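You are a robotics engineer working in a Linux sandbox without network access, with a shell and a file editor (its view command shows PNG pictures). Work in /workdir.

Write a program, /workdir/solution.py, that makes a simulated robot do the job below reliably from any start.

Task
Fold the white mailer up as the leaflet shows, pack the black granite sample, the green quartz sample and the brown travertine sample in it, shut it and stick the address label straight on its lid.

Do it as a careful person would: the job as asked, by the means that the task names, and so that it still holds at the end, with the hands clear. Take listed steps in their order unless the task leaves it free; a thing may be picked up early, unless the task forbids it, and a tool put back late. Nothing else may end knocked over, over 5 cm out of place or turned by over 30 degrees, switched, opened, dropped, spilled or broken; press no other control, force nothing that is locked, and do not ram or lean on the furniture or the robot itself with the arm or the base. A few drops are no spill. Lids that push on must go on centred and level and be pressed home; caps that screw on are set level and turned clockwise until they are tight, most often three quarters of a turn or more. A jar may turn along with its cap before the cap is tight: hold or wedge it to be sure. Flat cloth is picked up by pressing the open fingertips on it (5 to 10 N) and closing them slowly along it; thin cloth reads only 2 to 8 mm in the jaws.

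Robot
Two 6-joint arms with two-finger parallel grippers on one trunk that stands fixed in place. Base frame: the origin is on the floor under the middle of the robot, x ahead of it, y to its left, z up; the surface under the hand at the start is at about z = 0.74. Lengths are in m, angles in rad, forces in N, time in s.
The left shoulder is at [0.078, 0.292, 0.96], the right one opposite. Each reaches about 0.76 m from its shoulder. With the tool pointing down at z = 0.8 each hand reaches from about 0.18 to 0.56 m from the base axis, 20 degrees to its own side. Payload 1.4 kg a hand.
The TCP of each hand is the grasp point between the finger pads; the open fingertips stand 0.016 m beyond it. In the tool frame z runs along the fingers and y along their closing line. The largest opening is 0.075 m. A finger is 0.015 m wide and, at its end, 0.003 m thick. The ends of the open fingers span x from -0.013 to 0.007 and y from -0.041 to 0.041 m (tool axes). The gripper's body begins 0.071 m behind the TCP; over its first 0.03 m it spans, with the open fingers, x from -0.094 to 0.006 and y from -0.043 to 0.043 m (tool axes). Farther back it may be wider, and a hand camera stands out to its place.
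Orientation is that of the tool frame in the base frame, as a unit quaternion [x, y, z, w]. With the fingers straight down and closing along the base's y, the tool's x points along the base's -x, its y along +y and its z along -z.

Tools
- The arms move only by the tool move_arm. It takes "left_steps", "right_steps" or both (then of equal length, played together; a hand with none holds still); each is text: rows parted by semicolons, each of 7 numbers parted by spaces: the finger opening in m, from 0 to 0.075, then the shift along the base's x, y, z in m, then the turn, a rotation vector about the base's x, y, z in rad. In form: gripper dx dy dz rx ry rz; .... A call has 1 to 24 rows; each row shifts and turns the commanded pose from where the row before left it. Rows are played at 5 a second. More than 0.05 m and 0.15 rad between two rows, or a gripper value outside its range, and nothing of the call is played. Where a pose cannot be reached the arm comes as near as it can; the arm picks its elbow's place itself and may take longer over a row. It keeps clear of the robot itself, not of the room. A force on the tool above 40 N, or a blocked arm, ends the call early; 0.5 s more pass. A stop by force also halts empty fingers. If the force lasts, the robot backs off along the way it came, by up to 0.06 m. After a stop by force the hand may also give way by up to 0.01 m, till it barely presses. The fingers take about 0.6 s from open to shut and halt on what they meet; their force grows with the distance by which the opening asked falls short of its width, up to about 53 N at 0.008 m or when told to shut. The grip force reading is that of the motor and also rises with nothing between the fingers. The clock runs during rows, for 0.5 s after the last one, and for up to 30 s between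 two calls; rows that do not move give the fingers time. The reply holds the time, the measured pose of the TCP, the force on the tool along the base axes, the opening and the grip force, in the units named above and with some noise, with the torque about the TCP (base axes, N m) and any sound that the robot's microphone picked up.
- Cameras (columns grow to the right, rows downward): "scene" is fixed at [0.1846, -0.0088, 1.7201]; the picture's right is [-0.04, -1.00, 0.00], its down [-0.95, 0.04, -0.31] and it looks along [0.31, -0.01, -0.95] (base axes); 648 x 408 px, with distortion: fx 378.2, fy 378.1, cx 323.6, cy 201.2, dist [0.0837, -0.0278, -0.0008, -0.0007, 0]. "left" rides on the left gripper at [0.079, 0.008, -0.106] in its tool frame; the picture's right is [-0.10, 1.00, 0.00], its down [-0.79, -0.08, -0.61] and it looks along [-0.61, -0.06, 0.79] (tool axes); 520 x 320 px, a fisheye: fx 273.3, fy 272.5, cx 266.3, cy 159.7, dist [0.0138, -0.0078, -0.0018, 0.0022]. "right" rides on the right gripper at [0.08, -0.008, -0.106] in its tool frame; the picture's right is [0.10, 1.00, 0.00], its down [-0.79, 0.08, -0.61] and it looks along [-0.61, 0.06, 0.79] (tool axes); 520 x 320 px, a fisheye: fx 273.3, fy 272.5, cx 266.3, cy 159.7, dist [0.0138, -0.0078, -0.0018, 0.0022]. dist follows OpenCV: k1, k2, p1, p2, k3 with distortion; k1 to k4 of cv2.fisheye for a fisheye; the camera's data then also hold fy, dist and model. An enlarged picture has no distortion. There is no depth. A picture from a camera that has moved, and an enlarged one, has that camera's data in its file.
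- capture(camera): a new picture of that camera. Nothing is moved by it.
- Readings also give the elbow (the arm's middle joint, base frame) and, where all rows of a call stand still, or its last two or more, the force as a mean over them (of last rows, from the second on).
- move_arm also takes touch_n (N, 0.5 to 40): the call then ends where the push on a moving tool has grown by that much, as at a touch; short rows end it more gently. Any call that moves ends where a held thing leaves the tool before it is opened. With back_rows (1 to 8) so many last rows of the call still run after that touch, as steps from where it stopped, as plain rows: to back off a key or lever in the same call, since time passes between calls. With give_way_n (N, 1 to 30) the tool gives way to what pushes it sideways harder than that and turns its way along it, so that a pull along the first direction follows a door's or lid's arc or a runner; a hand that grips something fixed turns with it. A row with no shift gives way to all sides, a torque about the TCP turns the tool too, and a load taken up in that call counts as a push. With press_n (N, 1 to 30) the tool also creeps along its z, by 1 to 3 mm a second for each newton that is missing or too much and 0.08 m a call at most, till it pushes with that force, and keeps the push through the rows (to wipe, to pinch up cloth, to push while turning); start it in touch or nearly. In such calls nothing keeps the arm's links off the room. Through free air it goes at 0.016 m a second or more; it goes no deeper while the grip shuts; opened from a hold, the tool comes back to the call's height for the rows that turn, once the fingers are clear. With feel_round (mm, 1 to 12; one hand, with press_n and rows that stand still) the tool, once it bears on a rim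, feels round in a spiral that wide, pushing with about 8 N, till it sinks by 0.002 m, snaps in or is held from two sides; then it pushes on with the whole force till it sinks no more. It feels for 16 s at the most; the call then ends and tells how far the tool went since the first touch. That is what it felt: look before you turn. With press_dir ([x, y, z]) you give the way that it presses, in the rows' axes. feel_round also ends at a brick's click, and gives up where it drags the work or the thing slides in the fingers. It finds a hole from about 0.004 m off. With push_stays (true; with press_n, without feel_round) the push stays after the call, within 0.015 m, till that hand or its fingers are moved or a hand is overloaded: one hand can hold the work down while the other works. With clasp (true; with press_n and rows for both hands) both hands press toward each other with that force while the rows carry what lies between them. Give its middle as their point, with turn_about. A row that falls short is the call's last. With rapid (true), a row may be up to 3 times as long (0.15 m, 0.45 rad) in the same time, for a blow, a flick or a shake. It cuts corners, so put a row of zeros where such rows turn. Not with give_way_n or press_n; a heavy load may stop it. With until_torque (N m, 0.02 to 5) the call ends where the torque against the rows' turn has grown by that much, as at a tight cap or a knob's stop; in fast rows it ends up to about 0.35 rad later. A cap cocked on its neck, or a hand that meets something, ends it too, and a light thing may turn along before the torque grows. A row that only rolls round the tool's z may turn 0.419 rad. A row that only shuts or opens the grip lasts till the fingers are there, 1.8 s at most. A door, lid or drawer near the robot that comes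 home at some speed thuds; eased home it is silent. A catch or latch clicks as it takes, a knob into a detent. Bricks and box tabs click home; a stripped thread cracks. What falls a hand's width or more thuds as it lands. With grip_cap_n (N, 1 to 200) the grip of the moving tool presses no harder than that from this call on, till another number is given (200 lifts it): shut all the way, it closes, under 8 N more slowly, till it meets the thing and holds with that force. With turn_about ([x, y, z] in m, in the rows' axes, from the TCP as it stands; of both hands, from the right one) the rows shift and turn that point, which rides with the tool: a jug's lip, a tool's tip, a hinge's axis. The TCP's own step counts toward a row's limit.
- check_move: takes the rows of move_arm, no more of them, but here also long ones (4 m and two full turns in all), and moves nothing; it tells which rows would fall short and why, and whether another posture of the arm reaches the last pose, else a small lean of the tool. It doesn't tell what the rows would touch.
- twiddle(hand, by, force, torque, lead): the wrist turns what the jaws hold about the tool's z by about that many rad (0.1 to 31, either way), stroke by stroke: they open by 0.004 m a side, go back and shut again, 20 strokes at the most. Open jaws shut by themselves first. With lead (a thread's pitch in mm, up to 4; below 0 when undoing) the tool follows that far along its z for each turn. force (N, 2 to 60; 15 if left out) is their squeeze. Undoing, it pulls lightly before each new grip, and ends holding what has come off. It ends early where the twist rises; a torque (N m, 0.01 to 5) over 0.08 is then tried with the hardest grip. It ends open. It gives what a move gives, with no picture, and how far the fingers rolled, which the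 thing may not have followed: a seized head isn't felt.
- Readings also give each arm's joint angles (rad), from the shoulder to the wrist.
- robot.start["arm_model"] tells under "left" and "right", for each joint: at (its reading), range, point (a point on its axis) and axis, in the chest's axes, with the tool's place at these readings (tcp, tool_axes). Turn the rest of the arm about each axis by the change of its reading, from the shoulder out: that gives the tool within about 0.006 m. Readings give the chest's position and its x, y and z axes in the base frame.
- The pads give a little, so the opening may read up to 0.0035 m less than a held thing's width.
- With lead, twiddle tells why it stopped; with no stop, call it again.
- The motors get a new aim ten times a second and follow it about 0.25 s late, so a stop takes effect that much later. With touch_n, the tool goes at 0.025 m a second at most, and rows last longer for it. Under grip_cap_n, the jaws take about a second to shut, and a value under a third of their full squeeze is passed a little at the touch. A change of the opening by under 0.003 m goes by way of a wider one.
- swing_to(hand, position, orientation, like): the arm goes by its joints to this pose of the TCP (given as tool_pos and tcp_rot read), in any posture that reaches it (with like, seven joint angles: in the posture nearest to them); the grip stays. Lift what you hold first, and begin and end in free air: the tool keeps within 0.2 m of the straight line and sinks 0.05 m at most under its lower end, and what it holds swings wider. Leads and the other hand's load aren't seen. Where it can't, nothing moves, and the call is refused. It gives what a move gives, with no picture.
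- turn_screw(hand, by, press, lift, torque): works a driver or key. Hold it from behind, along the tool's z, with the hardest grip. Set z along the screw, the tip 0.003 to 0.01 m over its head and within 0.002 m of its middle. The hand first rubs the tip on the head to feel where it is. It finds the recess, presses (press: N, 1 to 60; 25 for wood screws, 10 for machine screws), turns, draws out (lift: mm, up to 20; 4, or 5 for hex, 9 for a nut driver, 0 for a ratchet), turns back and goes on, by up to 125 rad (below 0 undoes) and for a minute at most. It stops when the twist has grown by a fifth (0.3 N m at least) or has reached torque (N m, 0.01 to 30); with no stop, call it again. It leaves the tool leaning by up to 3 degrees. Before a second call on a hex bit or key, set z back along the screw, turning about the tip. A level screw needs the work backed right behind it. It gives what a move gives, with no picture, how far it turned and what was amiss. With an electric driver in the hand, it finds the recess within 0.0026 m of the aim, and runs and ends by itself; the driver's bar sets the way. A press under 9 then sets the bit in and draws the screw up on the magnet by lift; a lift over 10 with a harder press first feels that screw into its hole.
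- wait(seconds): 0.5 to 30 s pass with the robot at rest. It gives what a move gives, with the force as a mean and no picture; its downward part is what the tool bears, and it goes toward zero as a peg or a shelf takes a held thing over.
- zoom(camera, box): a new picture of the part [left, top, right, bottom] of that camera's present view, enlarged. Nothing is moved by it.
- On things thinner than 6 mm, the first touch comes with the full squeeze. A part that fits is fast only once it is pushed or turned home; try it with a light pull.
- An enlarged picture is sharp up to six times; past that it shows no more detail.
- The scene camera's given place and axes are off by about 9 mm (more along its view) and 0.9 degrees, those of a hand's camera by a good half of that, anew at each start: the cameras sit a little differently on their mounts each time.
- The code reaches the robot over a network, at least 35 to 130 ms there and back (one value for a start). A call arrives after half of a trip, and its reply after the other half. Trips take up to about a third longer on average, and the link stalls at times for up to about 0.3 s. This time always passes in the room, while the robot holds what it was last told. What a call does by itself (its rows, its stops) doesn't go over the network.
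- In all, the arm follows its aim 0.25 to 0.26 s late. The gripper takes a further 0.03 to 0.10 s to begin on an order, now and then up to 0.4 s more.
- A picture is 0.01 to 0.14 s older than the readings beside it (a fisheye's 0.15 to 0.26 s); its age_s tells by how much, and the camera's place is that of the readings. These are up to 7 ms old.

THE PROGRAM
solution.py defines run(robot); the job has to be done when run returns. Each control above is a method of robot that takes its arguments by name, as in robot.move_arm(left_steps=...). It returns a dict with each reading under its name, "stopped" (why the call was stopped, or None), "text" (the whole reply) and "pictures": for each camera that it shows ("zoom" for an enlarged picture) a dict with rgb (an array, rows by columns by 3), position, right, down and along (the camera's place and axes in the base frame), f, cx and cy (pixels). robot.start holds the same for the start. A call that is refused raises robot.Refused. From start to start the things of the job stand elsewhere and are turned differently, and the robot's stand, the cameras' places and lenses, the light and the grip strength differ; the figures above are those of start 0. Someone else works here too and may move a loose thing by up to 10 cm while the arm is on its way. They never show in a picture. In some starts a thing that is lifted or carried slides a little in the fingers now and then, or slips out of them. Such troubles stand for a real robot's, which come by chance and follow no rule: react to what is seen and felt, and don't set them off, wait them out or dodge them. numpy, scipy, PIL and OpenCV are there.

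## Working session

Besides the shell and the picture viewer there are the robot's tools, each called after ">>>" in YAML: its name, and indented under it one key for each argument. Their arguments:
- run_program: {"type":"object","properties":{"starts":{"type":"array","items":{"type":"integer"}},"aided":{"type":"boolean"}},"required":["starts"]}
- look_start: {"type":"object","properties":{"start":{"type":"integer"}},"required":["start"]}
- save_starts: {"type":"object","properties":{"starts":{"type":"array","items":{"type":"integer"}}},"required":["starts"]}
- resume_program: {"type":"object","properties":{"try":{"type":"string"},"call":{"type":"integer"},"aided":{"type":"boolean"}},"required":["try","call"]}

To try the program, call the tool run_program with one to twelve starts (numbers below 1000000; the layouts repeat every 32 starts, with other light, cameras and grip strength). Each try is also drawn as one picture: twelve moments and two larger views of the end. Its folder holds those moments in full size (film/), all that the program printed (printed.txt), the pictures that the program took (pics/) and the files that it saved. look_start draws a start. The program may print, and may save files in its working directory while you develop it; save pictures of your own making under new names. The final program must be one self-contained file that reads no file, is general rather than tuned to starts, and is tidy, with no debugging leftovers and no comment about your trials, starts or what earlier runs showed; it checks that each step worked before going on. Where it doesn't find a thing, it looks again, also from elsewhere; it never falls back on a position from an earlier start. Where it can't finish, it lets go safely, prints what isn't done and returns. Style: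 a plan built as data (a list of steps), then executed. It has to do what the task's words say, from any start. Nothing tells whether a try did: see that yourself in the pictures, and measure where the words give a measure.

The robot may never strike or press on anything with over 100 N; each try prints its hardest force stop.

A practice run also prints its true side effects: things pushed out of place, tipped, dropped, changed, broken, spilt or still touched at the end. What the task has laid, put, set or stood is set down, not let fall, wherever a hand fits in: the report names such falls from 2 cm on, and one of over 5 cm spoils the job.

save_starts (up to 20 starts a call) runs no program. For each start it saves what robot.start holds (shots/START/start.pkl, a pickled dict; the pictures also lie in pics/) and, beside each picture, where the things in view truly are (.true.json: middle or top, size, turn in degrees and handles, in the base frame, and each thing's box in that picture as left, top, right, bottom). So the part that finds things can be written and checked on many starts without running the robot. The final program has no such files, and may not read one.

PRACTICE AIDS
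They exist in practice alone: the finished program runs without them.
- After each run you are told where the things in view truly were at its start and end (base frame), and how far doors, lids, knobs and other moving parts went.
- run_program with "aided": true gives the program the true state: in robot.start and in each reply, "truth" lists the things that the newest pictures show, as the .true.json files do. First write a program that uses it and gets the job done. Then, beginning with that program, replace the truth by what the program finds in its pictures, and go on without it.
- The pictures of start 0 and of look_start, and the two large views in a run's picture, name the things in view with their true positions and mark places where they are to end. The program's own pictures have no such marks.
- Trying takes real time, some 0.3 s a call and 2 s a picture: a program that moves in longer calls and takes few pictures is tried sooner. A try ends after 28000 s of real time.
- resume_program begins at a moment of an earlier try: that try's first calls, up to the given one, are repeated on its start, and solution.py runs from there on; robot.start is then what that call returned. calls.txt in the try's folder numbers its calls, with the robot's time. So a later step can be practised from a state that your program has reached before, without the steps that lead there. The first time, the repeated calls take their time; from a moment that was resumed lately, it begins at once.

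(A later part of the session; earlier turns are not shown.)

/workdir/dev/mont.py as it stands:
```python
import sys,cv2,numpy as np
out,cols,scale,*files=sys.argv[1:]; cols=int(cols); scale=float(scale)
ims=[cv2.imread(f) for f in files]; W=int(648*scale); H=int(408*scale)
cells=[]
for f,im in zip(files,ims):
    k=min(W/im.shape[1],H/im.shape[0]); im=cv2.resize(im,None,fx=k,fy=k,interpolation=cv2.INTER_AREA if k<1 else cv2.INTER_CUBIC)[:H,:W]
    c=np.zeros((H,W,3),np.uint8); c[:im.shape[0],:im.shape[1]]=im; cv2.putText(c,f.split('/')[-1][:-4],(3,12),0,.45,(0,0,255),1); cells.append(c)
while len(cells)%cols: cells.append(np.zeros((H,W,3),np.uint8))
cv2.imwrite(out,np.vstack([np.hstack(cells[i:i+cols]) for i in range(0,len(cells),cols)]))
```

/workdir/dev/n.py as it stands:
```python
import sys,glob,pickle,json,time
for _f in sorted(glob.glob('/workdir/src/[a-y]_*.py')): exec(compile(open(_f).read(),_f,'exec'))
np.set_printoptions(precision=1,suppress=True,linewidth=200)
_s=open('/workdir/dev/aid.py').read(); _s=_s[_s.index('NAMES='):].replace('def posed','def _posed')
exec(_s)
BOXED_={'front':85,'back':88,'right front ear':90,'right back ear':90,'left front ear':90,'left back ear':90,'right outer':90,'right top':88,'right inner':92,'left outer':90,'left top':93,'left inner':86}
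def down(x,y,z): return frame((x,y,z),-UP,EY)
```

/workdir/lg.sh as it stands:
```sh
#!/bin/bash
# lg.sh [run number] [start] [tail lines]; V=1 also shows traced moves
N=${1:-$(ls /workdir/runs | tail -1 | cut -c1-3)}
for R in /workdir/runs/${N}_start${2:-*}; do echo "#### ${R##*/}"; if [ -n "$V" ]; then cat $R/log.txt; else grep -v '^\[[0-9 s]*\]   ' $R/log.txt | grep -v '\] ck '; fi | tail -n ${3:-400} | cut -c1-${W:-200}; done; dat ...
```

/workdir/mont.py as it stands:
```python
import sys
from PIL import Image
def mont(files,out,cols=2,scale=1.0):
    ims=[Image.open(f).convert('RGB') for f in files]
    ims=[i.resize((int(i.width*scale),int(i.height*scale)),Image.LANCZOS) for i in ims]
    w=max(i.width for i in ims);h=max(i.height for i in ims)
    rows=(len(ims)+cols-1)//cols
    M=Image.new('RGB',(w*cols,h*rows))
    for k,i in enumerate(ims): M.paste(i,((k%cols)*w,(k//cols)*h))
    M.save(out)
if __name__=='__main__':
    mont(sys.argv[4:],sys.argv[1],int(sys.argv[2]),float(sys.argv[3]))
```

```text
truly, parts that move: white mailer right outer wall turns from 90 (shut) to 0 (open) degrees: -0 at the start, -0 to -0 on the way, -0 at the end; white mailer right wall top turns from 90 (shut) to 0 (open) degrees: 0 at the start, 0 to 0 on the way, 0 at the end; white mailer right front ear turns from 90 (shut) to 0 (open) degrees: -0 at the start, -0 to -0 on the way, -0 at the end; white mailer right back ear turns from 90 (shut) to 0 (open) degrees: 0 at the start, 0 to 0 on the way, 0 at the end; white mailer right inner wall turns from 90 (shut) to 0 (open) degrees: 0 at the start, 0 to 0 on the way, 0 at the end; white mailer left inner wall turns from 90 (shut) to 0 (open) degrees: 0 at the start, 0 to 0 on the way, 0 at the end; white mailer front wall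 turns from 90 (shut) to 0 (open) degrees: -0 at the start, -0 to -0 on the way, -0 at the end; white mailer left wall top turns from 90 (shut) to 0 (open) degrees: 0 at the start, 0 to 0 on the way, 0 at the end

start 3: the program ran to its end; ended at 493 s after 286 calls; force stops 2, the hardest at 42 N; side effects: sample box left front ear is still touched; sample box left back ear is still touched; sample box right side is still touched; sample box right inner is still touched; picture: runs/094_start3/film.png
truly, at the start (base frame, m): white mailer middle [0.435, -0.004, 0.741], turned -99.0 degrees; black granite sample middle [0.332, 0.168, 0.748], turned -64.0 degrees; white mailer inside top [0.439, -0.004, 0.743], turned -99.0 degrees; green quartz sample middle [0.453, 0.278, 0.748], turned -31.0 degrees; brown travertine sample middle [0.586, 0.218, 0.748], turned 39.0 degrees; address label middle [0.581, -0.343, 0.8], turned -77.0 degrees; white mailer right front ear middle [0.33, -0.092, 0.741], turned to -0.0 degrees (shut 90.0, open 0.0); white mailer right outer wall middle [0.416, -0.123, 0.741], turned to -0.0 degrees (shut 90.0, open 0.0); white mailer front wall middle [0.345, 0.011, 0.741], turned to -0.0 degrees (shut 90.0, open 0.0); white mailer left front ear middle [0.362, 0.113, 0.741], turned to -0.0 degrees (shut 90.0, open 0.0); white mailer right wall top middle [0.409, -0.164, 0.741], turned to 0.0 degrees (shut 90.0, open 0.0); white mailer left inner wall middle [0.467, 0.196, 0.741], turned to 0.0 degrees (shut 90.0, open 0.0); white mailer right inner wall middle [0.403, -0.203, 0.741], turned to 0.0 degrees (shut 90.0, open 0.0); white mailer left wall top middle [0.46, 0.156, 0.741], turned to 0.0 degrees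 (shut 90.0, open 0.0); white mailer left outer wall middle [0.454, 0.116, 0.741], turned to -0.0 degrees (shut 90.0, open 0.0); white mailer right back ear middle [0.507, -0.121, 0.741], turned to 0.0 degrees (shut 90.0, open 0.0)
truly, at the end (base frame, m): white mailer middle [0.439, 0.072, 0.742], turned -89.0 degrees; black granite sample middle [0.635, 0.271, 0.748], turned -2.0 degrees; white mailer inside top [0.443, 0.072, 0.743], turned -89.0 degrees; green quartz sample middle [0.638, 0.155, 0.748], turned -103.0 degrees; brown travertine sample middle [0.586, 0.218, 0.748], turned 39.0 degrees; address label middle [0.581, -0.343, 0.8], turned -77.0 degrees; white mailer left back ear middle [0.468, 0.153, 0.778], turned to 87.9 degrees (shut 90.0, open 0.0); white mailer right wall top middle [0.44, -0.008, 0.818], turned to 63.8 degrees (shut 90.0, open 0.0); white mailer right inner wall middle [0.44, 0.032, 0.818], turned to 28.4 degrees (shut 90.0, open 0.0); white mailer left front ear middle [0.409, 0.153, 0.777], turned to 86.0 degrees (shut 90.0, open 0.0); white mailer left outer wall middle [0.437, 0.193, 0.742], turned to 0.7 degrees (shut 90.0, open 0.0); white mailer right outer wall middle [0.44, -0.011, 0.779], turned to 90.4 degrees (shut 90.0, open 0.0); white mailer right front ear middle [0.412, -0.008, 0.777], turned to 90.5 degrees (shut 90.0, open 0.0); white mailer right back ear middle [0.47, -0.007, 0.778], turned to 91.0 degrees (shut 90.0, open 0.0); white mailer right lid wing middle [0.496, -0.027, 0.868], turned to -0.9 degrees (shut 90.0, open 0.0); white mailer back wall middle [0.493, 0.073, 0.779], turned to 89.9 degrees (shut 90.0, open 0.0)
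truly, parts that move: white mailer right front ear turns from 90 (shut) to 0 (open) degrees: -0 at the start, -2.8 to 139.1 on the way, 90.5 at the end; white mailer right outer wall turns from 90 (shut) to 0 (open) degrees: -0 at the start, -6.8 to 91 on the way, 90.4 at the end; white mailer front wall turns from 90 (shut) to 0 (open) degrees: -0 at the start, -0 to 132.4 on the way, 92.1 at the end; white mailer left front ear turns from 90 (shut) to 0 (open) degrees: -0 at the start, -0 to 140.5 on the way, 86 at the end; white mailer right wall top turns from 90 (shut) to 0 (open) degrees: 0 at the start, -11.3 to 68.3 on the way, 63.8 at the end; white mailer left inner wall turns from 90 (shut) to 0 (open) degrees: 0 at the start, 0 to 1.3 on the way, 0.6 at the end; white mailer right inner wall turns from 90 (shut) to 0 (open) degrees: 0 at the start, -12.4 to 28.5 on the way, 28.4 at the end; white mailer left wall top turns from 90 (shut) to 0 (open) degrees: 0 at the start, 0 to 1.3 on the way, 0.6 at the end

start 4: the program ran to its end; ended at 577 s after 359 calls; force stops 2, the hardest at 46 N; side effects: sample box right back ear is still touched; sample box left back ear is still touched; sample box left front ear is still touched; picture: runs/094_start4/film.png
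truly, at the start (base frame, m): white mailer middle [0.436, 0.118, 0.741], turned -158.0 degrees; black granite sample middle [0.342, 0.319, 0.748], turned 144.0 degrees; white mailer inside top [0.437, 0.114, 0.743], turned -158.0 degrees; green quartz sample middle [0.502, 0.363, 0.748], turned 91.0 degrees; brown travertine sample middle [0.637, 0.343, 0.748], turned -83.0 degrees; address label middle [0.455, -0.218, 0.8], turned -103.0 degrees; white mailer right inner wall middle [0.249, 0.042, 0.741], turned to 0.0 degrees (shut 90.0, open 0.0); white mailer right wall top middle [0.286, 0.057, 0.741], turned to 0.0 degrees (shut 90.0, open 0.0); white mailer right outer wall middle [0.324, 0.072, 0.741], turned to -0.0 degrees (shut 90.0, open 0.0); white mailer right back ear middle [0.373, -0.005, 0.741], turned to 0.0 degrees (shut 90.0, open 0.0); white mailer right lid wing middle [0.412, -0.087, 0.741], turned to 0.0 degrees (shut 90.0, open 0.0); white mailer right front ear middle [0.305, 0.162, 0.741], turned to -0.0 degrees (shut 90.0, open 0.0); white mailer front wall middle [0.401, 0.202, 0.741], turned to 0.0 degrees (shut 90.0, open 0.0); white mailer back wall middle [0.47, 0.033, 0.741], turned to -0.0 degrees (shut 90.0, open 0.0); white mailer left front ear middle [0.498, 0.241, 0.741], turned to -0.0 degrees (shut 90.0, open 0.0); white mailer lid middle [0.504, -0.05, 0.741], turned to -0.0 degrees (shut 90.0, open 0.0)
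truly, at the end (base frame, m): white mailer middle [0.403, 0.095, 0.742], turned -100.0 degrees; black granite sample middle [0.251, -0.251, 0.748], turned 19.0 degrees; white mailer inside top [0.407, 0.094, 0.744], turned -100.0 degrees; green quartz sample middle [0.511, 0.382, 0.748], turned 101.0 degrees; brown travertine sample middle [0.637, 0.343, 0.748], turned -83.0 degrees; address label middle [0.455, -0.218, 0.8], turned -103.0 degrees; white mailer left back ear middle [0.447, 0.169, 0.779], turned to 89.3 degrees (shut 90.0, open 0.0); white mailer right back ear middle [0.418, 0.011, 0.779], turned to 89.0 degrees (shut 90.0, open 0.0); white mailer right front ear middle [0.36, 0.021, 0.777], turned to 87.5 degrees (shut 90.0, open 0.0); white mailer right outer wall middle [0.383, -0.014, 0.768], turned to 43.1 degrees (shut 90.0, open 0.0); white mailer left front ear middle [0.389, 0.18, 0.777], turned to 88.8 degrees (shut 90.0, open 0.0); white mailer left outer wall middle [0.425, 0.214, 0.742], turned to 0.4 degrees (shut 90.0, open 0.0); white mailer right wall top middle [0.378, -0.043, 0.796], turned to 1.8 degrees (shut 90.0, open 0.0); white mailer right lid wing middle [0.437, -0.012, 0.87], turned to 0.9 degrees (shut 90.0, open 0.0); white mailer back wall middle [0.456, 0.086, 0.781], turned to 89.6 degrees (shut 90.0, open 0.0); white mailer right inner wall middle [0.372, -0.07, 0.825], turned to 1.8 degrees (shut 90.0, open 0.0)
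truly, parts that move: white mailer right inner wall turns from 90 (shut) to 0 (open) degrees: 0 at the start, -0.1 to 7.8 on the way, 1.8 at the end; white mailer right wall top turns from 90 (shut) to 0 (open) degrees: 0 at the start, -0.3 to 8.3 on the way, 1.8 at the end; white mailer right outer wall turns from 90 (shut) to 0 (open) degrees: -0 at the start, -1.8 to 90.4 on the way, 43.1 at the end; white mailer right back ear turns from 90 (shut) to 0 (open) degrees: 0 at the start, -0.1 to 137 on the way, 89 at the end; white mailer right lid wing turns from 90 (shut) to 0 (open) degrees: 0 at the start, 0 to 1.3 on the way, 0.9 at the end; white mailer right front ear turns from 90 (shut) to 0 (open) degrees: -0 at the start, -1.3 to 137.6 on the way, 87.5 at the end; white mailer front wall turns from 90 (shut) to 0 (open) degrees: 0 at the start, 0 to 135.7 on the way, 92.6 at the end; white mailer back wall turns from 90 (shut) to 0 (open) degrees: -0 at the start, -0.7 to 126.3 on the way, 89.6 at the end

start 6: the program ran to its end; ended at 395 s after 316 calls; force stops 0; side effects: sample box left inner is still touched; picture: runs/094_start6/film.png
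truly, at the start (base frame, m): white mailer middle [0.32, 0.008, 0.741], turned -87.0 degrees; black granite sample middle [0.232, 0.29, 0.748], turned 50.0 degrees; white mailer inside top [0.324, 0.008, 0.743], turned -87.0 degrees; green quartz sample middle [0.506, 0.253, 0.748], turned -10.0 degrees; brown travertine sample middle [0.363, 0.306, 0.748], turned 4.0 degrees; address label middle [0.436, -0.209, 0.8], turned -68.0 degrees; white mailer front wall middle [0.229, 0.003, 0.741], turned to -0.0 degrees (shut 90.0, open 0.0); white mailer right front ear middle [0.236, -0.101, 0.741], turned to -0.0 degrees (shut 90.0, open 0.0); white mailer right outer wall middle [0.327, -0.113, 0.741], turned to -0.0 degrees (shut 90.0, open 0.0); white mailer left front ear middle [0.225, 0.107, 0.741], turned to -0.0 degrees (shut 90.0, open 0.0); white mailer back wall middle [0.412, 0.013, 0.741], turned to -0.0 degrees (shut 90.0, open 0.0); white mailer right wall top middle [0.329, -0.154, 0.741], turned to 0.0 degrees (shut 90.0, open 0.0); white mailer left outer wall middle [0.314, 0.129, 0.741], turned to -0.0 degrees (shut 90.0, open 0.0); white mailer right back ear middle [0.416, -0.091, 0.741], turned to 0.0 degrees (shut 90.0, open 0.0); white mailer left inner wall middle [0.309, 0.21, 0.741], turned to 0.0 degrees (shut 90.0, open 0.0); white mailer left wall top middle [0.311, 0.169, 0.741], turned to 0.0 degrees (shut 90.0, open 0.0)
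truly, at the end (base frame, m): white mailer middle [0.398, 0.003, 0.959], turned -66.0 degrees; black granite sample middle [0.338, 0.29, 0.748], turned 88.0 degrees; white mailer inside top [0.402, 0.005, 0.958], turned -66.0 degrees; green quartz sample middle [0.506, 0.253, 0.748], turned -10.0 degrees; brown travertine sample middle [0.571, 0.324, 0.748], turned 94.0 degrees; address label middle [0.436, -0.209, 0.8], turned -68.0 degrees; white mailer left inner wall middle [0.319, 0.14, 1.071], turned to -22.4 degrees (shut 90.0, open 0.0); white mailer left wall top middle [0.346, 0.11, 1.067], turned to -14.7 degrees (shut 90.0, open 0.0); white mailer left outer wall middle [0.361, 0.082, 1.043], turned to -8.7 degrees (shut 90.0, open 0.0); white mailer front wall middle [0.336, -0.057, 0.987], turned to 0.1 degrees (shut 90.0, open 0.0); white mailer right front ear middle [0.365, -0.122, 0.912], turned to 0.7 degrees (shut 90.0, open 0.0); white mailer left front ear middle [0.308, 0.01, 1.062], turned to 0.0 degrees (shut 90.0, open 0.0); white mailer left back ear middle [0.432, 0.128, 1.006], turned to 0.2 degrees (shut 90.0, open 0.0); white mailer right outer wall middle [0.431, -0.073, 0.87], turned to -2.3 degrees (shut 90.0, open 0.0); white mailer right wall top middle [0.441, -0.098, 0.84], turned to -0.6 degrees (shut 90.0, open 0.0); white mailer back wall middle [0.461, 0.063, 0.93], turned to -0.5 degrees (shut 90.0, open 0.0)
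truly, parts that move: white mailer front wall turns from 90 (shut) to 0 (open) degrees: -0 at the start, -0 to 0.1 on the way, 0.1 at the end; white mailer right front ear turns from 90 (shut) to 0 (open) degrees: -0 at the start, -0 to 0.7 on the way, 0.7 at the end; white mailer right outer wall turns from 90 (shut) to 0 (open) degrees: -0 at the start, -2.3 to 0.1 on the way, -2.3 at the end; white mailer left front ear turns from 90 (shut) to 0 (open) degrees: -0 at the start, -0 to -0 on the way, 0 at the end; white mailer back wall turns from 90 (shut) to 0 (open) degrees: -0 at the start, -0.5 to -0 on the way, -0.5 at the end; white mailer right wall top turns from 90 (shut) to 0 (open) degrees: 0 at the start, -0.6 to 0.1 on the way, -0.6 at the end; white mailer left outer wall turns from 90 (shut) to 0 (open) degrees: -0 at the start, -8.7 to 8.4 on the way, -8.7 at the end; white mailer right back ear turns from 90 (shut) to 0 (open) degrees: 0 at the start, 0 to 0.1 on the way, 0.1 at the end

start 7: the program ran to its end; ended at 463 s after 303 calls; force stops 0; side effects: sample box is still touched; picture: runs/094_start7/film.png
truly, at the start (base frame, m): white mailer middle [0.386, 0.014, 0.741], turned -75.0 degrees; black granite sample middle [0.289, 0.298, 0.748], turned 142.0 degrees; white mailer inside top [0.39, 0.015, 0.743], turned -75.0 degrees; green quartz sample middle [0.442, 0.315, 0.748], turned 10.0 degrees; brown travertine sample middle [0.559, 0.231, 0.748], turned -129.0 degrees; address label middle [0.54, -0.224, 0.8], turned -108.0 degrees; white mailer left inner wall middle [0.336, 0.21, 0.741], turned to 0.0 degrees (shut 90.0, open 0.0); white mailer left wall top middle [0.346, 0.171, 0.741],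 turned to 0.0 degrees (shut 90.0, open 0.0); white mailer left outer wall middle [0.356, 0.132, 0.741], turned to -0.0 degrees (shut 90.0, open 0.0); white mailer left front ear middle [0.273, 0.093, 0.741], turned to -0.0 degrees (shut 90.0, open 0.0); white mailer left back ear middle [0.447, 0.138, 0.741], turned to 0.0 degrees (shut 90.0, open 0.0); white mailer left lid wing middle [0.536, 0.156, 0.741], turned to 0.0 degrees (shut 90.0, open 0.0); white mailer front wall middle [0.298, -0.008, 0.741], turned to -0.0 degrees (shut 90.0, open 0.0); white mailer right inner wall middle [0.437, -0.181, 0.741], turned to 0.0 degrees (shut 90.0, open 0.0); label feeder middle [0.574, -0.235, 0.77], turned -108.0 degrees; white mailer back wall middle [0.475, 0.037, 0.741], turned to -0.0 degrees (shut 90.0, open 0.0)
truly, at the end (base frame, m): white mailer middle [0.379, 0.121, 0.741], turned -89.0 degrees; white mailer inside top [0.383, 0.121, 0.743], turned -89.0 degrees; green quartz sample middle [0.597, 0.298, 0.748], turned 90.0 degrees; brown travertine sample middle [0.623, 0.211, 0.748], turned 171.0 degrees; address label middle [0.54, -0.224, 0.8], turned -108.0 degrees; white mailer front wall middle [0.314, 0.12, 0.777], turned to 72.0 degrees (shut 90.0, open 0.0); white mailer right outer wall middle [0.381, 0.0, 0.742], turned to 0.0 degrees (shut 90.0, open 0.0); white mailer back wall middle [0.454, 0.122, 0.773], turned to 57.4 degrees (shut 90.0, open 0.0); white mailer right front ear middle [0.315, 0.016, 0.776], turned to -0.1 degrees (shut 90.0, open 0.0); white mailer right back ear middle [0.454, 0.018, 0.772], turned to -1.1 degrees (shut 90.0, open 0.0); white mailer left front ear middle [0.336, 0.203, 0.783], turned to 84.1 degrees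 (shut 90.0, open 0.0); white mailer right wall top middle [0.381, -0.041, 0.742], turned to 0.7 degrees (shut 90.0, open 0.0); white mailer left wall top middle [0.378, 0.283, 0.742], turned to 0.8 degrees (shut 90.0, open 0.0); white mailer left outer wall middle [0.378, 0.242, 0.742], turned to 0.0 degrees (shut 90.0, open 0.0); white mailer left inner wall middle [0.377, 0.323, 0.743], turned to 0.8 degrees (shut 90.0, open 0.0); white mailer left back ear middle [0.452, 0.226, 0.772], turned to 0.0 degrees (shut 90.0, open 0.0)
truly, parts that move: white mailer left inner wall turns from 90 (shut) to 0 (open) degrees: 0 at the start, 0 to 1.3 on the way, 0.8 at the end; white mailer left wall top turns from 90 (shut) to 0 (open) degrees: 0 at the start, -0.1 to 1.3 on the way, 0.8 at the end; white mailer left outer wall turns from 90 (shut) to 0 (open) degrees: -0 at the start, -0.3 to 0.7 on the way, 0 at the end; white mailer left front ear turns from 90 (shut) to 0 (open) degrees: -0 at the start, -0 to 141.1 on the way, 84.1 at the end; white mailer left back ear turns from 90 (shut) to 0 (open) degrees: 0 at the start, 0 to 0 on the way, 0 at the end; white mailer left lid wing turns from 90 (shut) to 0 (open) degrees: 0 at the start, -1.5 to 0 on the way, -1.5 at the end; white mailer front wall turns from 90 (shut) to 0 (open) degrees: -0 at the start, -0 to 130.7 on the way, 72 at the end; white mailer right inner wall turns from 90 (shut) to 0 (open) degrees: 0 at the start, -12.6 to 10.1 on the way, 0.7 at the end

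start 10: the program ran to its end; ended at 568 s after 350 calls; force stops 1, the hardest at 45 N; side effects: sample box is still touched; sample box back is still touched; sample box left side is still touched; sample box left front ear is still touched; picture: runs/094_start10/film.png
truly, at the start (base frame, m): white mailer middle [0.348, -0.002, 0.741], turned -69.0 degrees; black granite sample middle [0.242, 0.345, 0.748], turned 36.0 degrees; white mailer inside top [0.351, -0.001, 0.743], turned -69.0 degrees; green quartz sample middle [0.37, 0.265, 0.748], turned -57.0 degrees; brown travertine sample middle [0.547, 0.289, 0.748], turned -76.0 degrees; address label middle [0.505, -0.19, 0.8], turned -118.0 degrees; white mailer front wall middle [0.262, -0.035, 0.741], turned to 0.0 degrees (shut 90.0, open 0.0); white mailer left front ear middle [0.226, 0.063, 0.741], turned to -0.0 degrees (shut 90.0, open 0.0); white mailer right front ear middle [0.3, -0.132, 0.741], turned to -0.0 degrees (shut 90.0, open 0.0); white mailer left outer wall middle [0.304, 0.111, 0.741], turned to -0.0 degrees (shut 90.0, open 0.0); white mailer left inner wall middle [0.276, 0.187, 0.741], turned to 0.0 degrees (shut 90.0, open 0.0); white mailer right outer wall middle [0.391, -0.115, 0.741], turned to -0.0 degrees (shut 90.0, open 0.0); white mailer left wall top middle [0.29, 0.149, 0.741], turned to 0.0 degrees (shut 90.0, open 0.0); white mailer back wall middle [0.433, 0.03, 0.741], turned to -0.0 degrees (shut 90.0, open 0.0); white mailer left back ear middle [0.395, 0.127, 0.741], turned to 0.0 degrees (shut 90.0, open 0.0); white mailer right wall top middle [0.405, -0.154, 0.741], turned to 0.0 degrees (shut 90.0, open 0.0)
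truly, at the end (base frame, m): white mailer middle [0.416, 0.105, 0.742], turned -94.0 degrees; black granite sample middle [0.489, 0.379, 0.748], turned 100.0 degrees; white mailer inside top [0.42, 0.105, 0.744], turned -94.0 degrees; green quartz sample middle [0.611, 0.366, 0.748], turned -82.0 degrees; brown travertine sample middle [0.612, 0.271, 0.748], turned -93.0 degrees; address label middle [0.505, -0.19, 0.8], turned -118.0 degrees; white mailer left back ear middle [0.478, 0.184, 0.785], turned to 82.7 degrees (shut 90.0, open 0.0); white mailer left outer wall middle [0.424, 0.226, 0.742], turned to 0.0 degrees (shut 90.0, open 0.0); white mailer back wall middle [0.493, 0.1, 0.772], turned to 53.9 degrees (shut 90.0, open 0.0); white mailer left wall top middle [0.426, 0.267, 0.742], turned to 0.6 degrees (shut 90.0, open 0.0); white mailer right back ear middle [0.468, 0.018, 0.785], turned to 82.2 degrees (shut 90.0, open 0.0); white mailer right wall top middle [0.408, -0.034, 0.797], turned to 1.0 degrees (shut 90.0, open 0.0); white mailer left front ear middle [0.373, 0.191, 0.786], turned to 82.4 degrees (shut 90.0, open 0.0); white mailer right inner wall middle [0.407, -0.062, 0.826], turned to 1.0 degrees (shut 90.0, open 0.0); white mailer right front ear middle [0.363, 0.025, 0.786], turned to 82.7 degrees (shut 90.0, open 0.0); white mailer right outer wall middle [0.41, -0.005, 0.769], turned to 44.3 degrees (shut 90.0, open 0.0)
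truly, parts that move: white mailer front wall turns from 90 (shut) to 0 (open) degrees: 0 at the start, 0 to 131.6 on the way, 63 at the end; white mailer left front ear turns from 90 (shut) to 0 (open) degrees: -0 at the start, -0 to 140.9 on the way, 82.4 at the end; white mailer right front ear turns from 90 (shut) to 0 (open) degrees: -0 at the start, -0 to 140.8 on the way, 82.7 at the end; white mailer left outer wall turns from 90 (shut) to 0 (open) degrees: -0 at the start, -0.2 to 1.5 on the way, 0 at the end; white mailer left inner wall turns from 90 (shut) to 0 (open) degrees: 0 at the start, 0 to 1.6 on the way, 0.6 at the end; white mailer right outer wall turns from 90 (shut) to 0 (open) degrees: -0 at the start, -6.6 to 91.3 on the way, 44.3 at the end; white mailer left wall top turns from 90 (shut) to 0 (open) degrees: 0 at the start, 0 to 1.3 on the way, 0.6 at the end; white mailer back wall turns from 90 (shut) to 0 (open) degrees: -0 at the start, -0.8 to 127 on the way, 53.9 at the end

start 12: the program ran to its end; ended at 458 s after 291 calls; force stops 0; side effects: sample box is still touched; picture: runs/094_start12/film.png
truly, at the start (base frame, m): white mailer middle [0.388, -0.075, 0.741], turned -77.0 degrees; black granite sample middle [0.343, 0.238, 0.748], turned 100.0 degrees; white mailer inside top [0.392, -0.074, 0.743], turned -77.0 degrees; green quartz sample middle [0.49, 0.26, 0.748], turned -29.0 degrees; brown travertine sample middle [0.6, 0.201, 0.748], turned 55.0 degrees; address label middle [0.621, -0.328, 0.8], turned -96.0 degrees; white mailer front wall middle [0.299, -0.095, 0.741], turned to -0.0 degrees (shut 90.0, open 0.0); white mailer left inner wall middle [0.342, 0.122, 0.741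], turned to 0.0 degrees (shut 90.0, open 0.0); white mailer left wall top middle [0.351, 0.083, 0.741], turned to 0.0 degrees (shut 90.0, open 0.0); white mailer right front ear middle [0.323, -0.197, 0.741], turned to -0.0 degrees (shut 90.0, open 0.0); white mailer left front ear middle [0.277, 0.006, 0.741], turned to -0.0 degrees (shut 90.0, open 0.0); white mailer left outer wall middle [0.361, 0.043, 0.741], turned to -0.0 degrees (shut 90.0, open 0.0); white mailer right outer wall middle [0.415, -0.193, 0.741], turned to -0.0 degrees (shut 90.0, open 0.0); white mailer left back ear middle [0.452, 0.047, 0.741], turned to 0.0 degrees (shut 90.0, open 0.0); white mailer back wall middle [0.477, -0.054, 0.741], turned to -0.0 degrees (shut 90.0, open 0.0); white mailer right wall top middle [0.424, -0.233, 0.741], turned to 0.0 degrees (shut 90.0, open 0.0)
truly, at the end (base frame, m): white mailer middle [0.396, -0.079, 0.741], turned -96.0 degrees; black granite sample middle [0.343, 0.238, 0.748], turned 100.0 degrees; white mailer inside top [0.4, -0.079, 0.743], turned -96.0 degrees; green quartz sample middle [0.49, 0.26, 0.748], turned -29.0 degrees; brown travertine sample middle [0.603, 0.204, 0.748], turned 51.0 degrees; address label middle [0.621, -0.328, 0.8], turned -96.0 degrees; white mailer front wall middle [0.331, -0.072, 0.777], turned to 70.9 degrees (shut 90.0, open 0.0); white mailer left front ear middle [0.362, 0.009, 0.783], turned to 80.2 degrees (shut 90.0, open 0.0); white mailer back wall middle [0.469, -0.086, 0.774], turned to 59.4 degrees (shut 90.0, open 0.0); white mailer left back ear middle [0.456, -0.001, 0.785], turned to 81.8 degrees (shut 90.0, open 0.0); white mailer left outer wall middle [0.408, 0.042, 0.742], turned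 to 0.0 degrees (shut 90.0, open 0.0); white mailer right front ear middle [0.345, -0.156, 0.783], turned to 84.5 degrees (shut 90.0, open 0.0); white mailer right wall top middle [0.38, -0.24, 0.742], turned to 0.6 degrees (shut 90.0, open 0.0); white mailer right outer wall middle [0.385, -0.199, 0.741], turned to 0.0 degrees (shut 90.0, open 0.0); white mailer right inner wall middle [0.377, -0.28, 0.742], turned to 0.7 degrees (shut 90.0, open 0.0); white mailer left wall top middle [0.412, 0.082, 0.742], turned to 0.5 degrees (shut 90.0, open 0.0)
truly, parts that move: white mailer front wall turns from 90 (shut) to 0 (open) degrees: -0 at the start, -0.3 to 133 on the way, 70.9 at the end; white mailer left inner wall turns from 90 (shut) to 0 (open) degrees: 0 at the start, -11.3 to 10.3 on the way, 0.6 at the end; white mailer left wall top turns from 90 (shut) to 0 (open) degrees: 0 at the start, -10.8 to 10.3 on the way, 0.5 at the end; white mailer right front ear turns from 90 (shut) to 0 (open) degrees: -0 at the start, -0 to 143.4 on the way, 84.5 at the end; white mailer left front ear turns from 90 (shut) to 0 (open) degrees: -0 at the start, -0 to 136.7 on the way, 80.2 at the end; white mailer left outer wall turns from 90 (shut) to 0 (open) degrees: -0 at the start, -5.5 to 8.8 on the way, 0 at the end; white mailer right outer wall turns from 90 (shut) to 0 (open) degrees: -0 at the start, -0.1 to 0.7 on the way, 0 at the end; white mailer left back ear turns from 90 (shut) to 0 (open) degrees: 0 at the start, -1.6 to 139.2 on the way, 81.8 at the end

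start 13: the program ran to its end; ended at 17 s after 14 calls; force stops 0; side effects: none; picture: runs/094_start13/film.png
truly, at the start (base frame, m): white mailer middle [0.384, 0.168, 0.741], turned -117.0 degrees; black granite sample middle [0.264, 0.34, 0.748], turned 53.0 degrees; white mailer inside top [0.388, 0.166, 0.743], turned -117.0 degrees; green quartz sample middle [0.357, 0.4, 0.748], turned -67.0 degrees; brown travertine sample middle [0.597, 0.297, 0.748], turned -46.0 degrees; address label middle [0.504, -0.147, 0.8], turned -120.0 degrees; white mailer right wall top middle [0.31, 0.024, 0.741], turned to 0.0 degrees (shut 90.0, open 0.0); white mailer right inner wall middle [0.291, -0.012, 0.741], turned to 0.0 degrees (shut 90.0, open 0.0); white mailer right outer wall middle [0.329, 0.06, 0.741], turned to -0.0 degrees (shut 90.0, open 0.0); white mailer left front ear middle [0.352, 0.301, 0.741], turned to -0.0 degrees (shut 90.0, open 0.0); white mailer right front ear middle [0.256, 0.117, 0.741], turned to -0.0 degrees (shut 90.0, open 0.0); white mailer right back ear middle [0.416, 0.034, 0.741], turned to 0.0 degrees (shut 90.0, open 0.0); white mailer front wall middle [0.303, 0.21, 0.741], turned to -0.0 degrees (shut 90.0, open 0.0); white mailer left outer wall middle [0.44, 0.275, 0.741], turned to -0.0 degrees (shut 90.0, open 0.0); white mailer left wall top middle [0.458, 0.311, 0.741], turned to 0.0 degrees (shut 90.0, open 0.0); white mailer left inner wall middle [0.477, 0.347, 0.741], turned to 0.0 degrees (shut 90.0, open 0.0)
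truly, at the end (base frame, m): white mailer middle [0.384, 0.168, 0.741], turned -117.0 degrees; black granite sample middle [0.264, 0.34, 0.748], turned 53.0 degrees; white mailer inside top [0.388, 0.166, 0.743], turned -117.0 degrees; green quartz sample middle [0.357, 0.4, 0.748], turned -67.0 degrees; brown travertine sample middle [0.597, 0.297, 0.748], turned -46.0 degrees; address label middle [0.504, -0.147, 0.8], turned -120.0 degrees; white mailer left front ear middle [0.352, 0.301, 0.741], turned to -0.0 degrees (shut 90.0, open 0.0); white mailer front wall middle [0.303, 0.21, 0.741], turned to -0.0 degrees (shut 90.0, open 0.0); white mailer left wall top middle [0.458, 0.311, 0.741], turned to 0.0 degrees (shut 90.0, open 0.0); white mailer left outer wall middle [0.44, 0.275, 0.741], turned to -0.0 degrees (shut 90.0, open 0.0); white mailer left inner wall middle [0.477, 0.347, 0.741], turned to 0.0 degrees (shut 90.0, open 0.0); white mailer right front ear middle [0.256, 0.117, 0.741], turned to -0.0 degrees (shut 90.0, open 0.0); white mailer left back ear middle [0.512, 0.219, 0.741], turned to 0.0 degrees (shut 90.0, open 0.0); white mailer back wall middle [0.466, 0.126, 0.741], turned to -0.0 degrees (shut 90.0, open 0.0); label feeder middle [0.534, -0.165, 0.77], turned -120.0 degrees; white mailer right outer wall middle [0.329, 0.06, 0.741], turned to -0.0 degrees (shut 90.0, open 0.0)
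truly, parts that move: white mailer right wall top turns from 90 (shut) to 0 (open) degrees: 0 at the start, 0 to 0 on the way, 0 at the end; white mailer right inner wall turns from 90 (shut) to 0 (open) degrees: 0 at the start, 0 to 0 on the way, 0 at the end; white mailer right outer wall turns from 90 (shut) to 0 (open) degrees: -0 at the start, -0 to -0 on the way, -0 at the end; white mailer left front ear turns from 90 (shut) to 0 (open) degrees: -0 at the start, -0 to -0 on the way, -0 at the end; white mailer right front ear turns from 90 (shut) to 0 (open) degrees: -0 at the start, -0 to -0 on the way, -0 at the end; white mailer right back ear turns from 90 (shut) to 0 (open) degrees: 0 at the start, 0 to 0 on the way, 0 at the end; white mailer front wall turns from 90 (shut) to 0 (open) degrees: -0 at the start, -0 to -0 on the way, -0 at the end; white mailer left outer wall turns from 90 (shut) to 0 (open) degrees: -0 at the start, -0 to -0 on the way, -0 at the end
```

```bash
cd /workdir; for s in 0 1 2 3 4 6 7 10 12 13; do echo "### $s"; grep -E 'TROUBLE|^\[[0-9]+ [0-9]+s\] table|reach' runs/094_start$s/log.txt | cut -c1-230; done
```

```text
### 0
[56 74s] table (319 -399) (1036 321) leaflet 812 carrier right stones (51 14 9)
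[235 427s] TROUBLE the right side has not clicked home lock_side:302 require:11
[260 472s] TROUBLE the right hand has missed the back ear lock_side:288 brace_walls:272 require:11
### 1
[57 76s] table (313 -444) (1021 276) leaflet 798 carrier left stones (9 51 -12)
[179 315s] TROUBLE the right front ear has not stayed in fold_ear:202 require:11
[266 477s] TROUBLE stopped in row 4 (right hand): the force on the tool passed its limit at 46 N (the readings are from after the lock_side:294 go:248 move:46 move:225
[300 538s] TROUBLE the mailer is not in sight lock_side:289 approach:61 look:54 require:11
### 2
[7 5s] TROUBLE a sample is not in sight survey:133 require:11
[13 5s] TROUBLE a sample is not in sight survey:133 require:11
### 3
[57 72s] table (262 -405) (976 321) leaflet 756 carrier right stones (-10 17 -6)
[245 418s] TROUBLE stopped in row 8 (left hand): the force on the tool passed its limit at 42 N (the readings are from after the  lock_side:288 brace_walls:275 press:285 go:248 move:46 move:225
[285 493s] TROUBLE stopped in row 2 (right hand): the force on the tool passed its limit at 42 N (the readings are from after the lock_side:294 go:248 move:46 move:225
### 4
[57 69s] table (217 -291) (925 432) leaflet 728 carrier left stones (-10 52 -10)
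[330 520s] TROUBLE stopped in row 5 (left hand): the force on the tool passed its limit at 43 N (the readings are from after the  lock_side:288 brace_walls:275 press:285 go:248 move:46 move:225
[358 577s] TROUBLE stopped in row 8 (left hand): the force on the tool passed its limit at 46 N (the readings are from after the  lock_side:288 brace_walls:275 press:285 go:248 move:46 move:225
### 6
[57 71s] table (169 -354) (883 369) leaflet 686 carrier left stones (16 -10 -9)
[242 283s] TROUBLE the left hand does not get under the card fold_ends:174 take_up:101 get_under:94
left hand out of reach, approached as far as the arm can: row 11 (row 11: the arm would meet the robot's body; short by 0.002 m and 0.052 rad)
[252 293s] table (172 -363) (886 363) leaflet 686 carrier left stones (23 27 -9)
[315 395s] TROUBLE the right hand has missed the front wall fold_ends:176 fold_front:133 grip:292
### 7
[57 71s] table (217 -351) (928 369) leaflet 714 carrier right stones (-14 0 -9)
[277 411s] TROUBLE the left front ear has not stayed in fold_ear:202 require:11
[302 462s] TROUBLE the left front ear has not stayed in fold_ear:202 require:11
### 10
[57 73s] table (181 -300) (886 420) leaflet 658 carrier right stones (-7 -14 0)
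[80 111s] TROUBLE stopped in row 8 (left hand): the held thing left the tool; the commanded pose is now the measured one clear_stones:116 park_stone:107 travel:42 travel:265 go:248 move:46 move:225
[93 121s] table (181 -300) (886 420) leaflet 658 carrier right stones (-7 -14 11)
[325 517s] TROUBLE stopped in row 8 (left hand): the force on the tool passed its limit at 45 N (the readings are from after the  lock_side:288 brace_walls:275 press:285 go:248 move:46 move:225
[349 562s] TROUBLE the mailer is not in sight lock_side:288 brace_walls:268 approach:61 look:54 require:11
### 12
[57 76s] table (232 -402) (976 318) leaflet 756 carrier left stones (7 18 15)
[265 404s] TROUBLE the right front ear has not stayed in fold_ear:202 require:11
[290 456s] TROUBLE the right front ear has not stayed in fold_ear:202 require:11
### 13
[7 5s] TROUBLE a sample is not in sight survey:133 require:11
[13 5s] TROUBLE a sample is not in sight survey:133 require:11
```

```bash
cd /workdir; ./lg.sh 094 7 | sed -n '/== 40/,$p' | cut -c1-220; ./lg.sh 094 12 | sed -n '/== 42/,$p' | cut -c1-220; ./lg.sh 094 1 | sed -n '/== 42/,/== 50/p' | cut -c1-220
```

```text
[257 378s] == 40 fold_ear left front
[260 382s] look r 0.75  (379 119 -89) front=76 back=61 | err (-2 -0 -0) front:+13 0.3s
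[268 392s] look l 0.67  (379 120 -89) front=76 back=61 | err (-1 -1 -0) front:+13 0.2s
[277 411s] look l 0.83  (379 121 -89) front=74 back=57 LFE=82 | err (-1 -1 -0) LFE:-80 RO:+4 1.6s
[277 411s] TROUBLE the left front ear has not stayed in fold_ear:202 require:11
[282 422s] look  0.95  (379 121 -89) front=74 back=57 LFE=82 | err (-1 -1 -0) LFE:-78 5.8s
[282 422s] == 40 fold_ear left front
[285 433s] look r 0.80  (379 121 -89) front=74 back=57 LFE=82 | err (-2 -0 -0) LFE:-79 0.2s
[293 443s] look l 0.73  (379 121 -89) front=74 back=57 LFE=82 | err (-1 -1 -0) LFE:-80 0.2s
[302 462s] look l 0.86  (379 121 -89) front=72 back=57 LFE=84 | err (-1 -1 -0) LFE:-78 1.6s
[302 462s] TROUBLE the left front ear has not stayed in fold_ear:202 require:11
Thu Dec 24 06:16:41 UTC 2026
[243 367s] == 42 fold_ear right front
[248 376s] look l 0.71  (393 -70 -96) front=74 back=65 flap=2 LBE=82 LFE=80 | err (0 -4 -0)  0.2s
[256 385s] look r 0.65  (393 -70 -96) front=74 back=65 flap=2 LBE=82 LFE=80 | err (0 -4 -0)  0.2s
[265 404s] look r 0.68  (392 -71 -96) front=71 back=59 flap=2 LBE=82 LFE=80 RFE=44 | err (0 -3 -0) front:+5 RFE:-43 1.6s
[265 404s] TROUBLE the right front ear has not stayed in fold_ear:202 require:11
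[270 418s] look  0.88  (392 -71 -96) front=71 back=59 flap=2 LBE=82 LFE=80 RFE=44 | err (-1 -3 -0) LO:+4? LT:-6 RO:+5 RT:-5 RFE:-44 6.0s
[270 418s] == 40 fold_ear left front
[270 418s] == 41 fold_ear left back
[270 418s] == 42 fold_ear right front
[273 428s] look l 0.72  (392 -71 -96) front=71 back=59 flap=2 LBE=82 LFE=80 RFE=44 | err (-1 -3 -0) LT:-4 RT:-4? RFE:-44 0.2s
[281 438s] look r 0.65  (396 -78 -96) front=71 back=59 flap=2 LBE=82 LFE=80 RFE=44 | err (-2 -3 -0) LT:-4 RFE:-43 0.2s
[290 456s] look r 0.86  (396 -79 -96) front=71 back=59 flap=2 LBE=82 LFE=80 RFE=84 | err (-1 -3 -0) front:+7 LT:-4 RFE:-87 1.6s
[290 456s] TROUBLE the right front ear has not stayed in fold_ear:202 require:11
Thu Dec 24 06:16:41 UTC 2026
[157 281s] == 42 fold_ear right front
[162 288s] look l 0.84  (416 -31 -91) front=73 back=66 flap=2 LBE=82 LFE=82 | err (-5 5 1)  0.2s
[170 297s] look r 0.78  (416 -31 -91) front=73 back=66 flap=2 LBE=82 LFE=82 | err (-5 4 1)  0.2s
[179 315s] look r 0.85  (416 -31 -91) front=71 back=59 flap=2 LBE=82 LFE=82 RFE=44 | err (-5 4 0)  1.6s
[179 315s] TROUBLE the right front ear has not stayed in fold_ear:202 require:11
[184 328s] look  0.93  (416 -31 -91) front=71 back=59 flap=2 LBE=82 LFE=82 RFE=44 | err (-5 4 1)  6.3s
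[184 328s] == 40 fold_ear left front
[184 328s] == 41 fold_ear left back
[184 328s] == 42 fold_ear right front
[187 340s] look l 0.85  (416 -31 -91) front=71 back=59 flap=2 LBE=82 LFE=82 RFE=44 | err (-5 4 1)  0.2s
[195 349s] look r 0.76  (420 -38 -91) front=71 back=59 flap=2 LBE=82 LFE=82 RFE=44 | err (-5 4 1)  0.2s
[204 367s] look r 0.76  (421 -40 -91) front=71 back=59 flap=2 LBE=82 LFE=82 RFE=82 | err (-6 4 1)  1.8s
[204 367s] == 43 fold_ear right back
[207 371s] look r 0.83  (421 -40 -91) front=71 back=59 flap=2 LBE=82 LFE=82 RFE=82 | err (-5 4 1)  0.2s
[216 389s] look r 0.79  (421 -41 -91) front=71 back=64 flap=2 LBE=82 LFE=82 RBE=82 RFE=82 | err (-5 4 1)  1.8s
[217 392s] == 50 raise_side right
```

```bash
cd /workdir; cat dev/rp.py dev/vt.py | head -80; ls runs/094_start7/pics | tail -12; ls runs/094_start7 | head -30; sed -n '274,280p' runs/094_start7/calls.txt | cut -c1-150
```

```text
import sys; sys.path.insert(0,'/workdir/dev')
from n import *
import os
def shot(f):
    d=json.load(open(f[:-4]+'.json')); d['rgb']=cv2.imread(f)[...,::-1].copy(); return d
def ck(run,i): return pickle.load(open(f'/workdir/runs/{run}/ck_%03d.pkl'%i,'rb'))
def pic(job,f):
    cam=f[:-4].split('_')[-1]; cam='scene' if cam=='zoom' else cam
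    p=Picture(shot(f),cam); p.pose=job.eyes.camera_pose(p,job.eyes.errors)
    if cam!='scene':
        T=p.pose@inverse(job.eyes.mount[cam]); p.blot(balls_at(cam,joints_for(cam,T)[0],70),RADII*.8)
    return p
import sys; sys.path.insert(0,'/workdir/dev')
from n import *
class Shots:
    def __init__(s,k): s.start=pickle.load(open(f'/workdir/shots/{k}/start.pkl','rb'))
    def capture(s,camera): return s.start
    def zoom(s,camera,box): return {'pictures':{'zoom':s.start['pictures']['scene']}}
for k in range(16):
    r=Shots(k); a=Arms(r); e=Eyes(r,a); T={t['name']:t for t in json.load(open(f'/workdir/shots/{k}/pics/000_scene.true.json'))['things']}
    P=lambda n: lying(*(1000*np.array(T[n]['centre'][:2])),T[n]['yaw'])
    t0=time.time(); e.search(np.arange(0,360,5)); ok=e.learn([e.take(around=e.box.points())]); G=P('white mailer')@inverse(e.box.pose)
    t=Table(e); ok2=t.find_stones(STONES)
    def d(n,X,per=180): x=between(P(n),G@X); return f1([x[0],x[1],wrap(x[5],per)])
    print(k,ok,f1(between(P('white mailer'),e.box.pose)[[0,1,5]]),f1(t.low),f1(t.high-t.low),'leaf',int(t.leaflet[:,0].min()),'label',t.label is not None and 'address label' in T and d('address label',t.label,360),ok2,[d(n,t.stones[n]) for n in t.stones if n in T],len([n for n in STONES if n in T]),'%.1fs'%(time.time()-t0))
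323_zoom.json
323_zoom.png
331_left.json
331_left.png
332_zoom.json
332_zoom.png
341_left.json
341_left.png
342_zoom.json
342_zoom.png
343_scene.json
343_scene.png
calls.txt
ck_030.pkl
ck_034.pkl
ck_040.pkl
film
film.png
keys.txt
log.txt
pics
printed.txt
solution.py
274 409.3 s move_arm
275 410.7 s move_arm
276 410.9 s capture
277 411.0 s zoom
278 412.7 s capture
279 414.5 s move_arm
280 417.1 s move_arm
```

```bash
cd /workdir; ls runs/094_start7/pics/*.png | tail -16 | xargs -n1 basename | tr '\n' ' '; ls runs/094_start12/pics/*.png | tail -16 | xargs -n1 basename | tr '\n' ' '; cd runs; python3 ../dev/mont.py /tmp/m.png 2 1.2 094_start7/pics/341_left.png 094_start7/pics/342_zoom.png $(ls 094_start12/pics/*.png | tail -3 | head -2)
```

```text
292_zoom.png 295_right.png 296_zoom.png 304_left.png 305_zoom.png 314_left.png 315_zoom.png 316_scene.png 320_zoom.png 322_right.png 323_zoom.png 331_left.png 332_zoom.png 341_left.png 342_zoom.png 343_scene.png 279_zoom.png 284_left.png 285_zoom.png 293_right.png 294_zoom.png 303_right.png 304_zoom.png 305_scene.png 309_zoom.png 312_left.png 313_zoom.png 320_right.png 321_zoom.png 330_right.png 331_zoom.png 332_scene.png 
```

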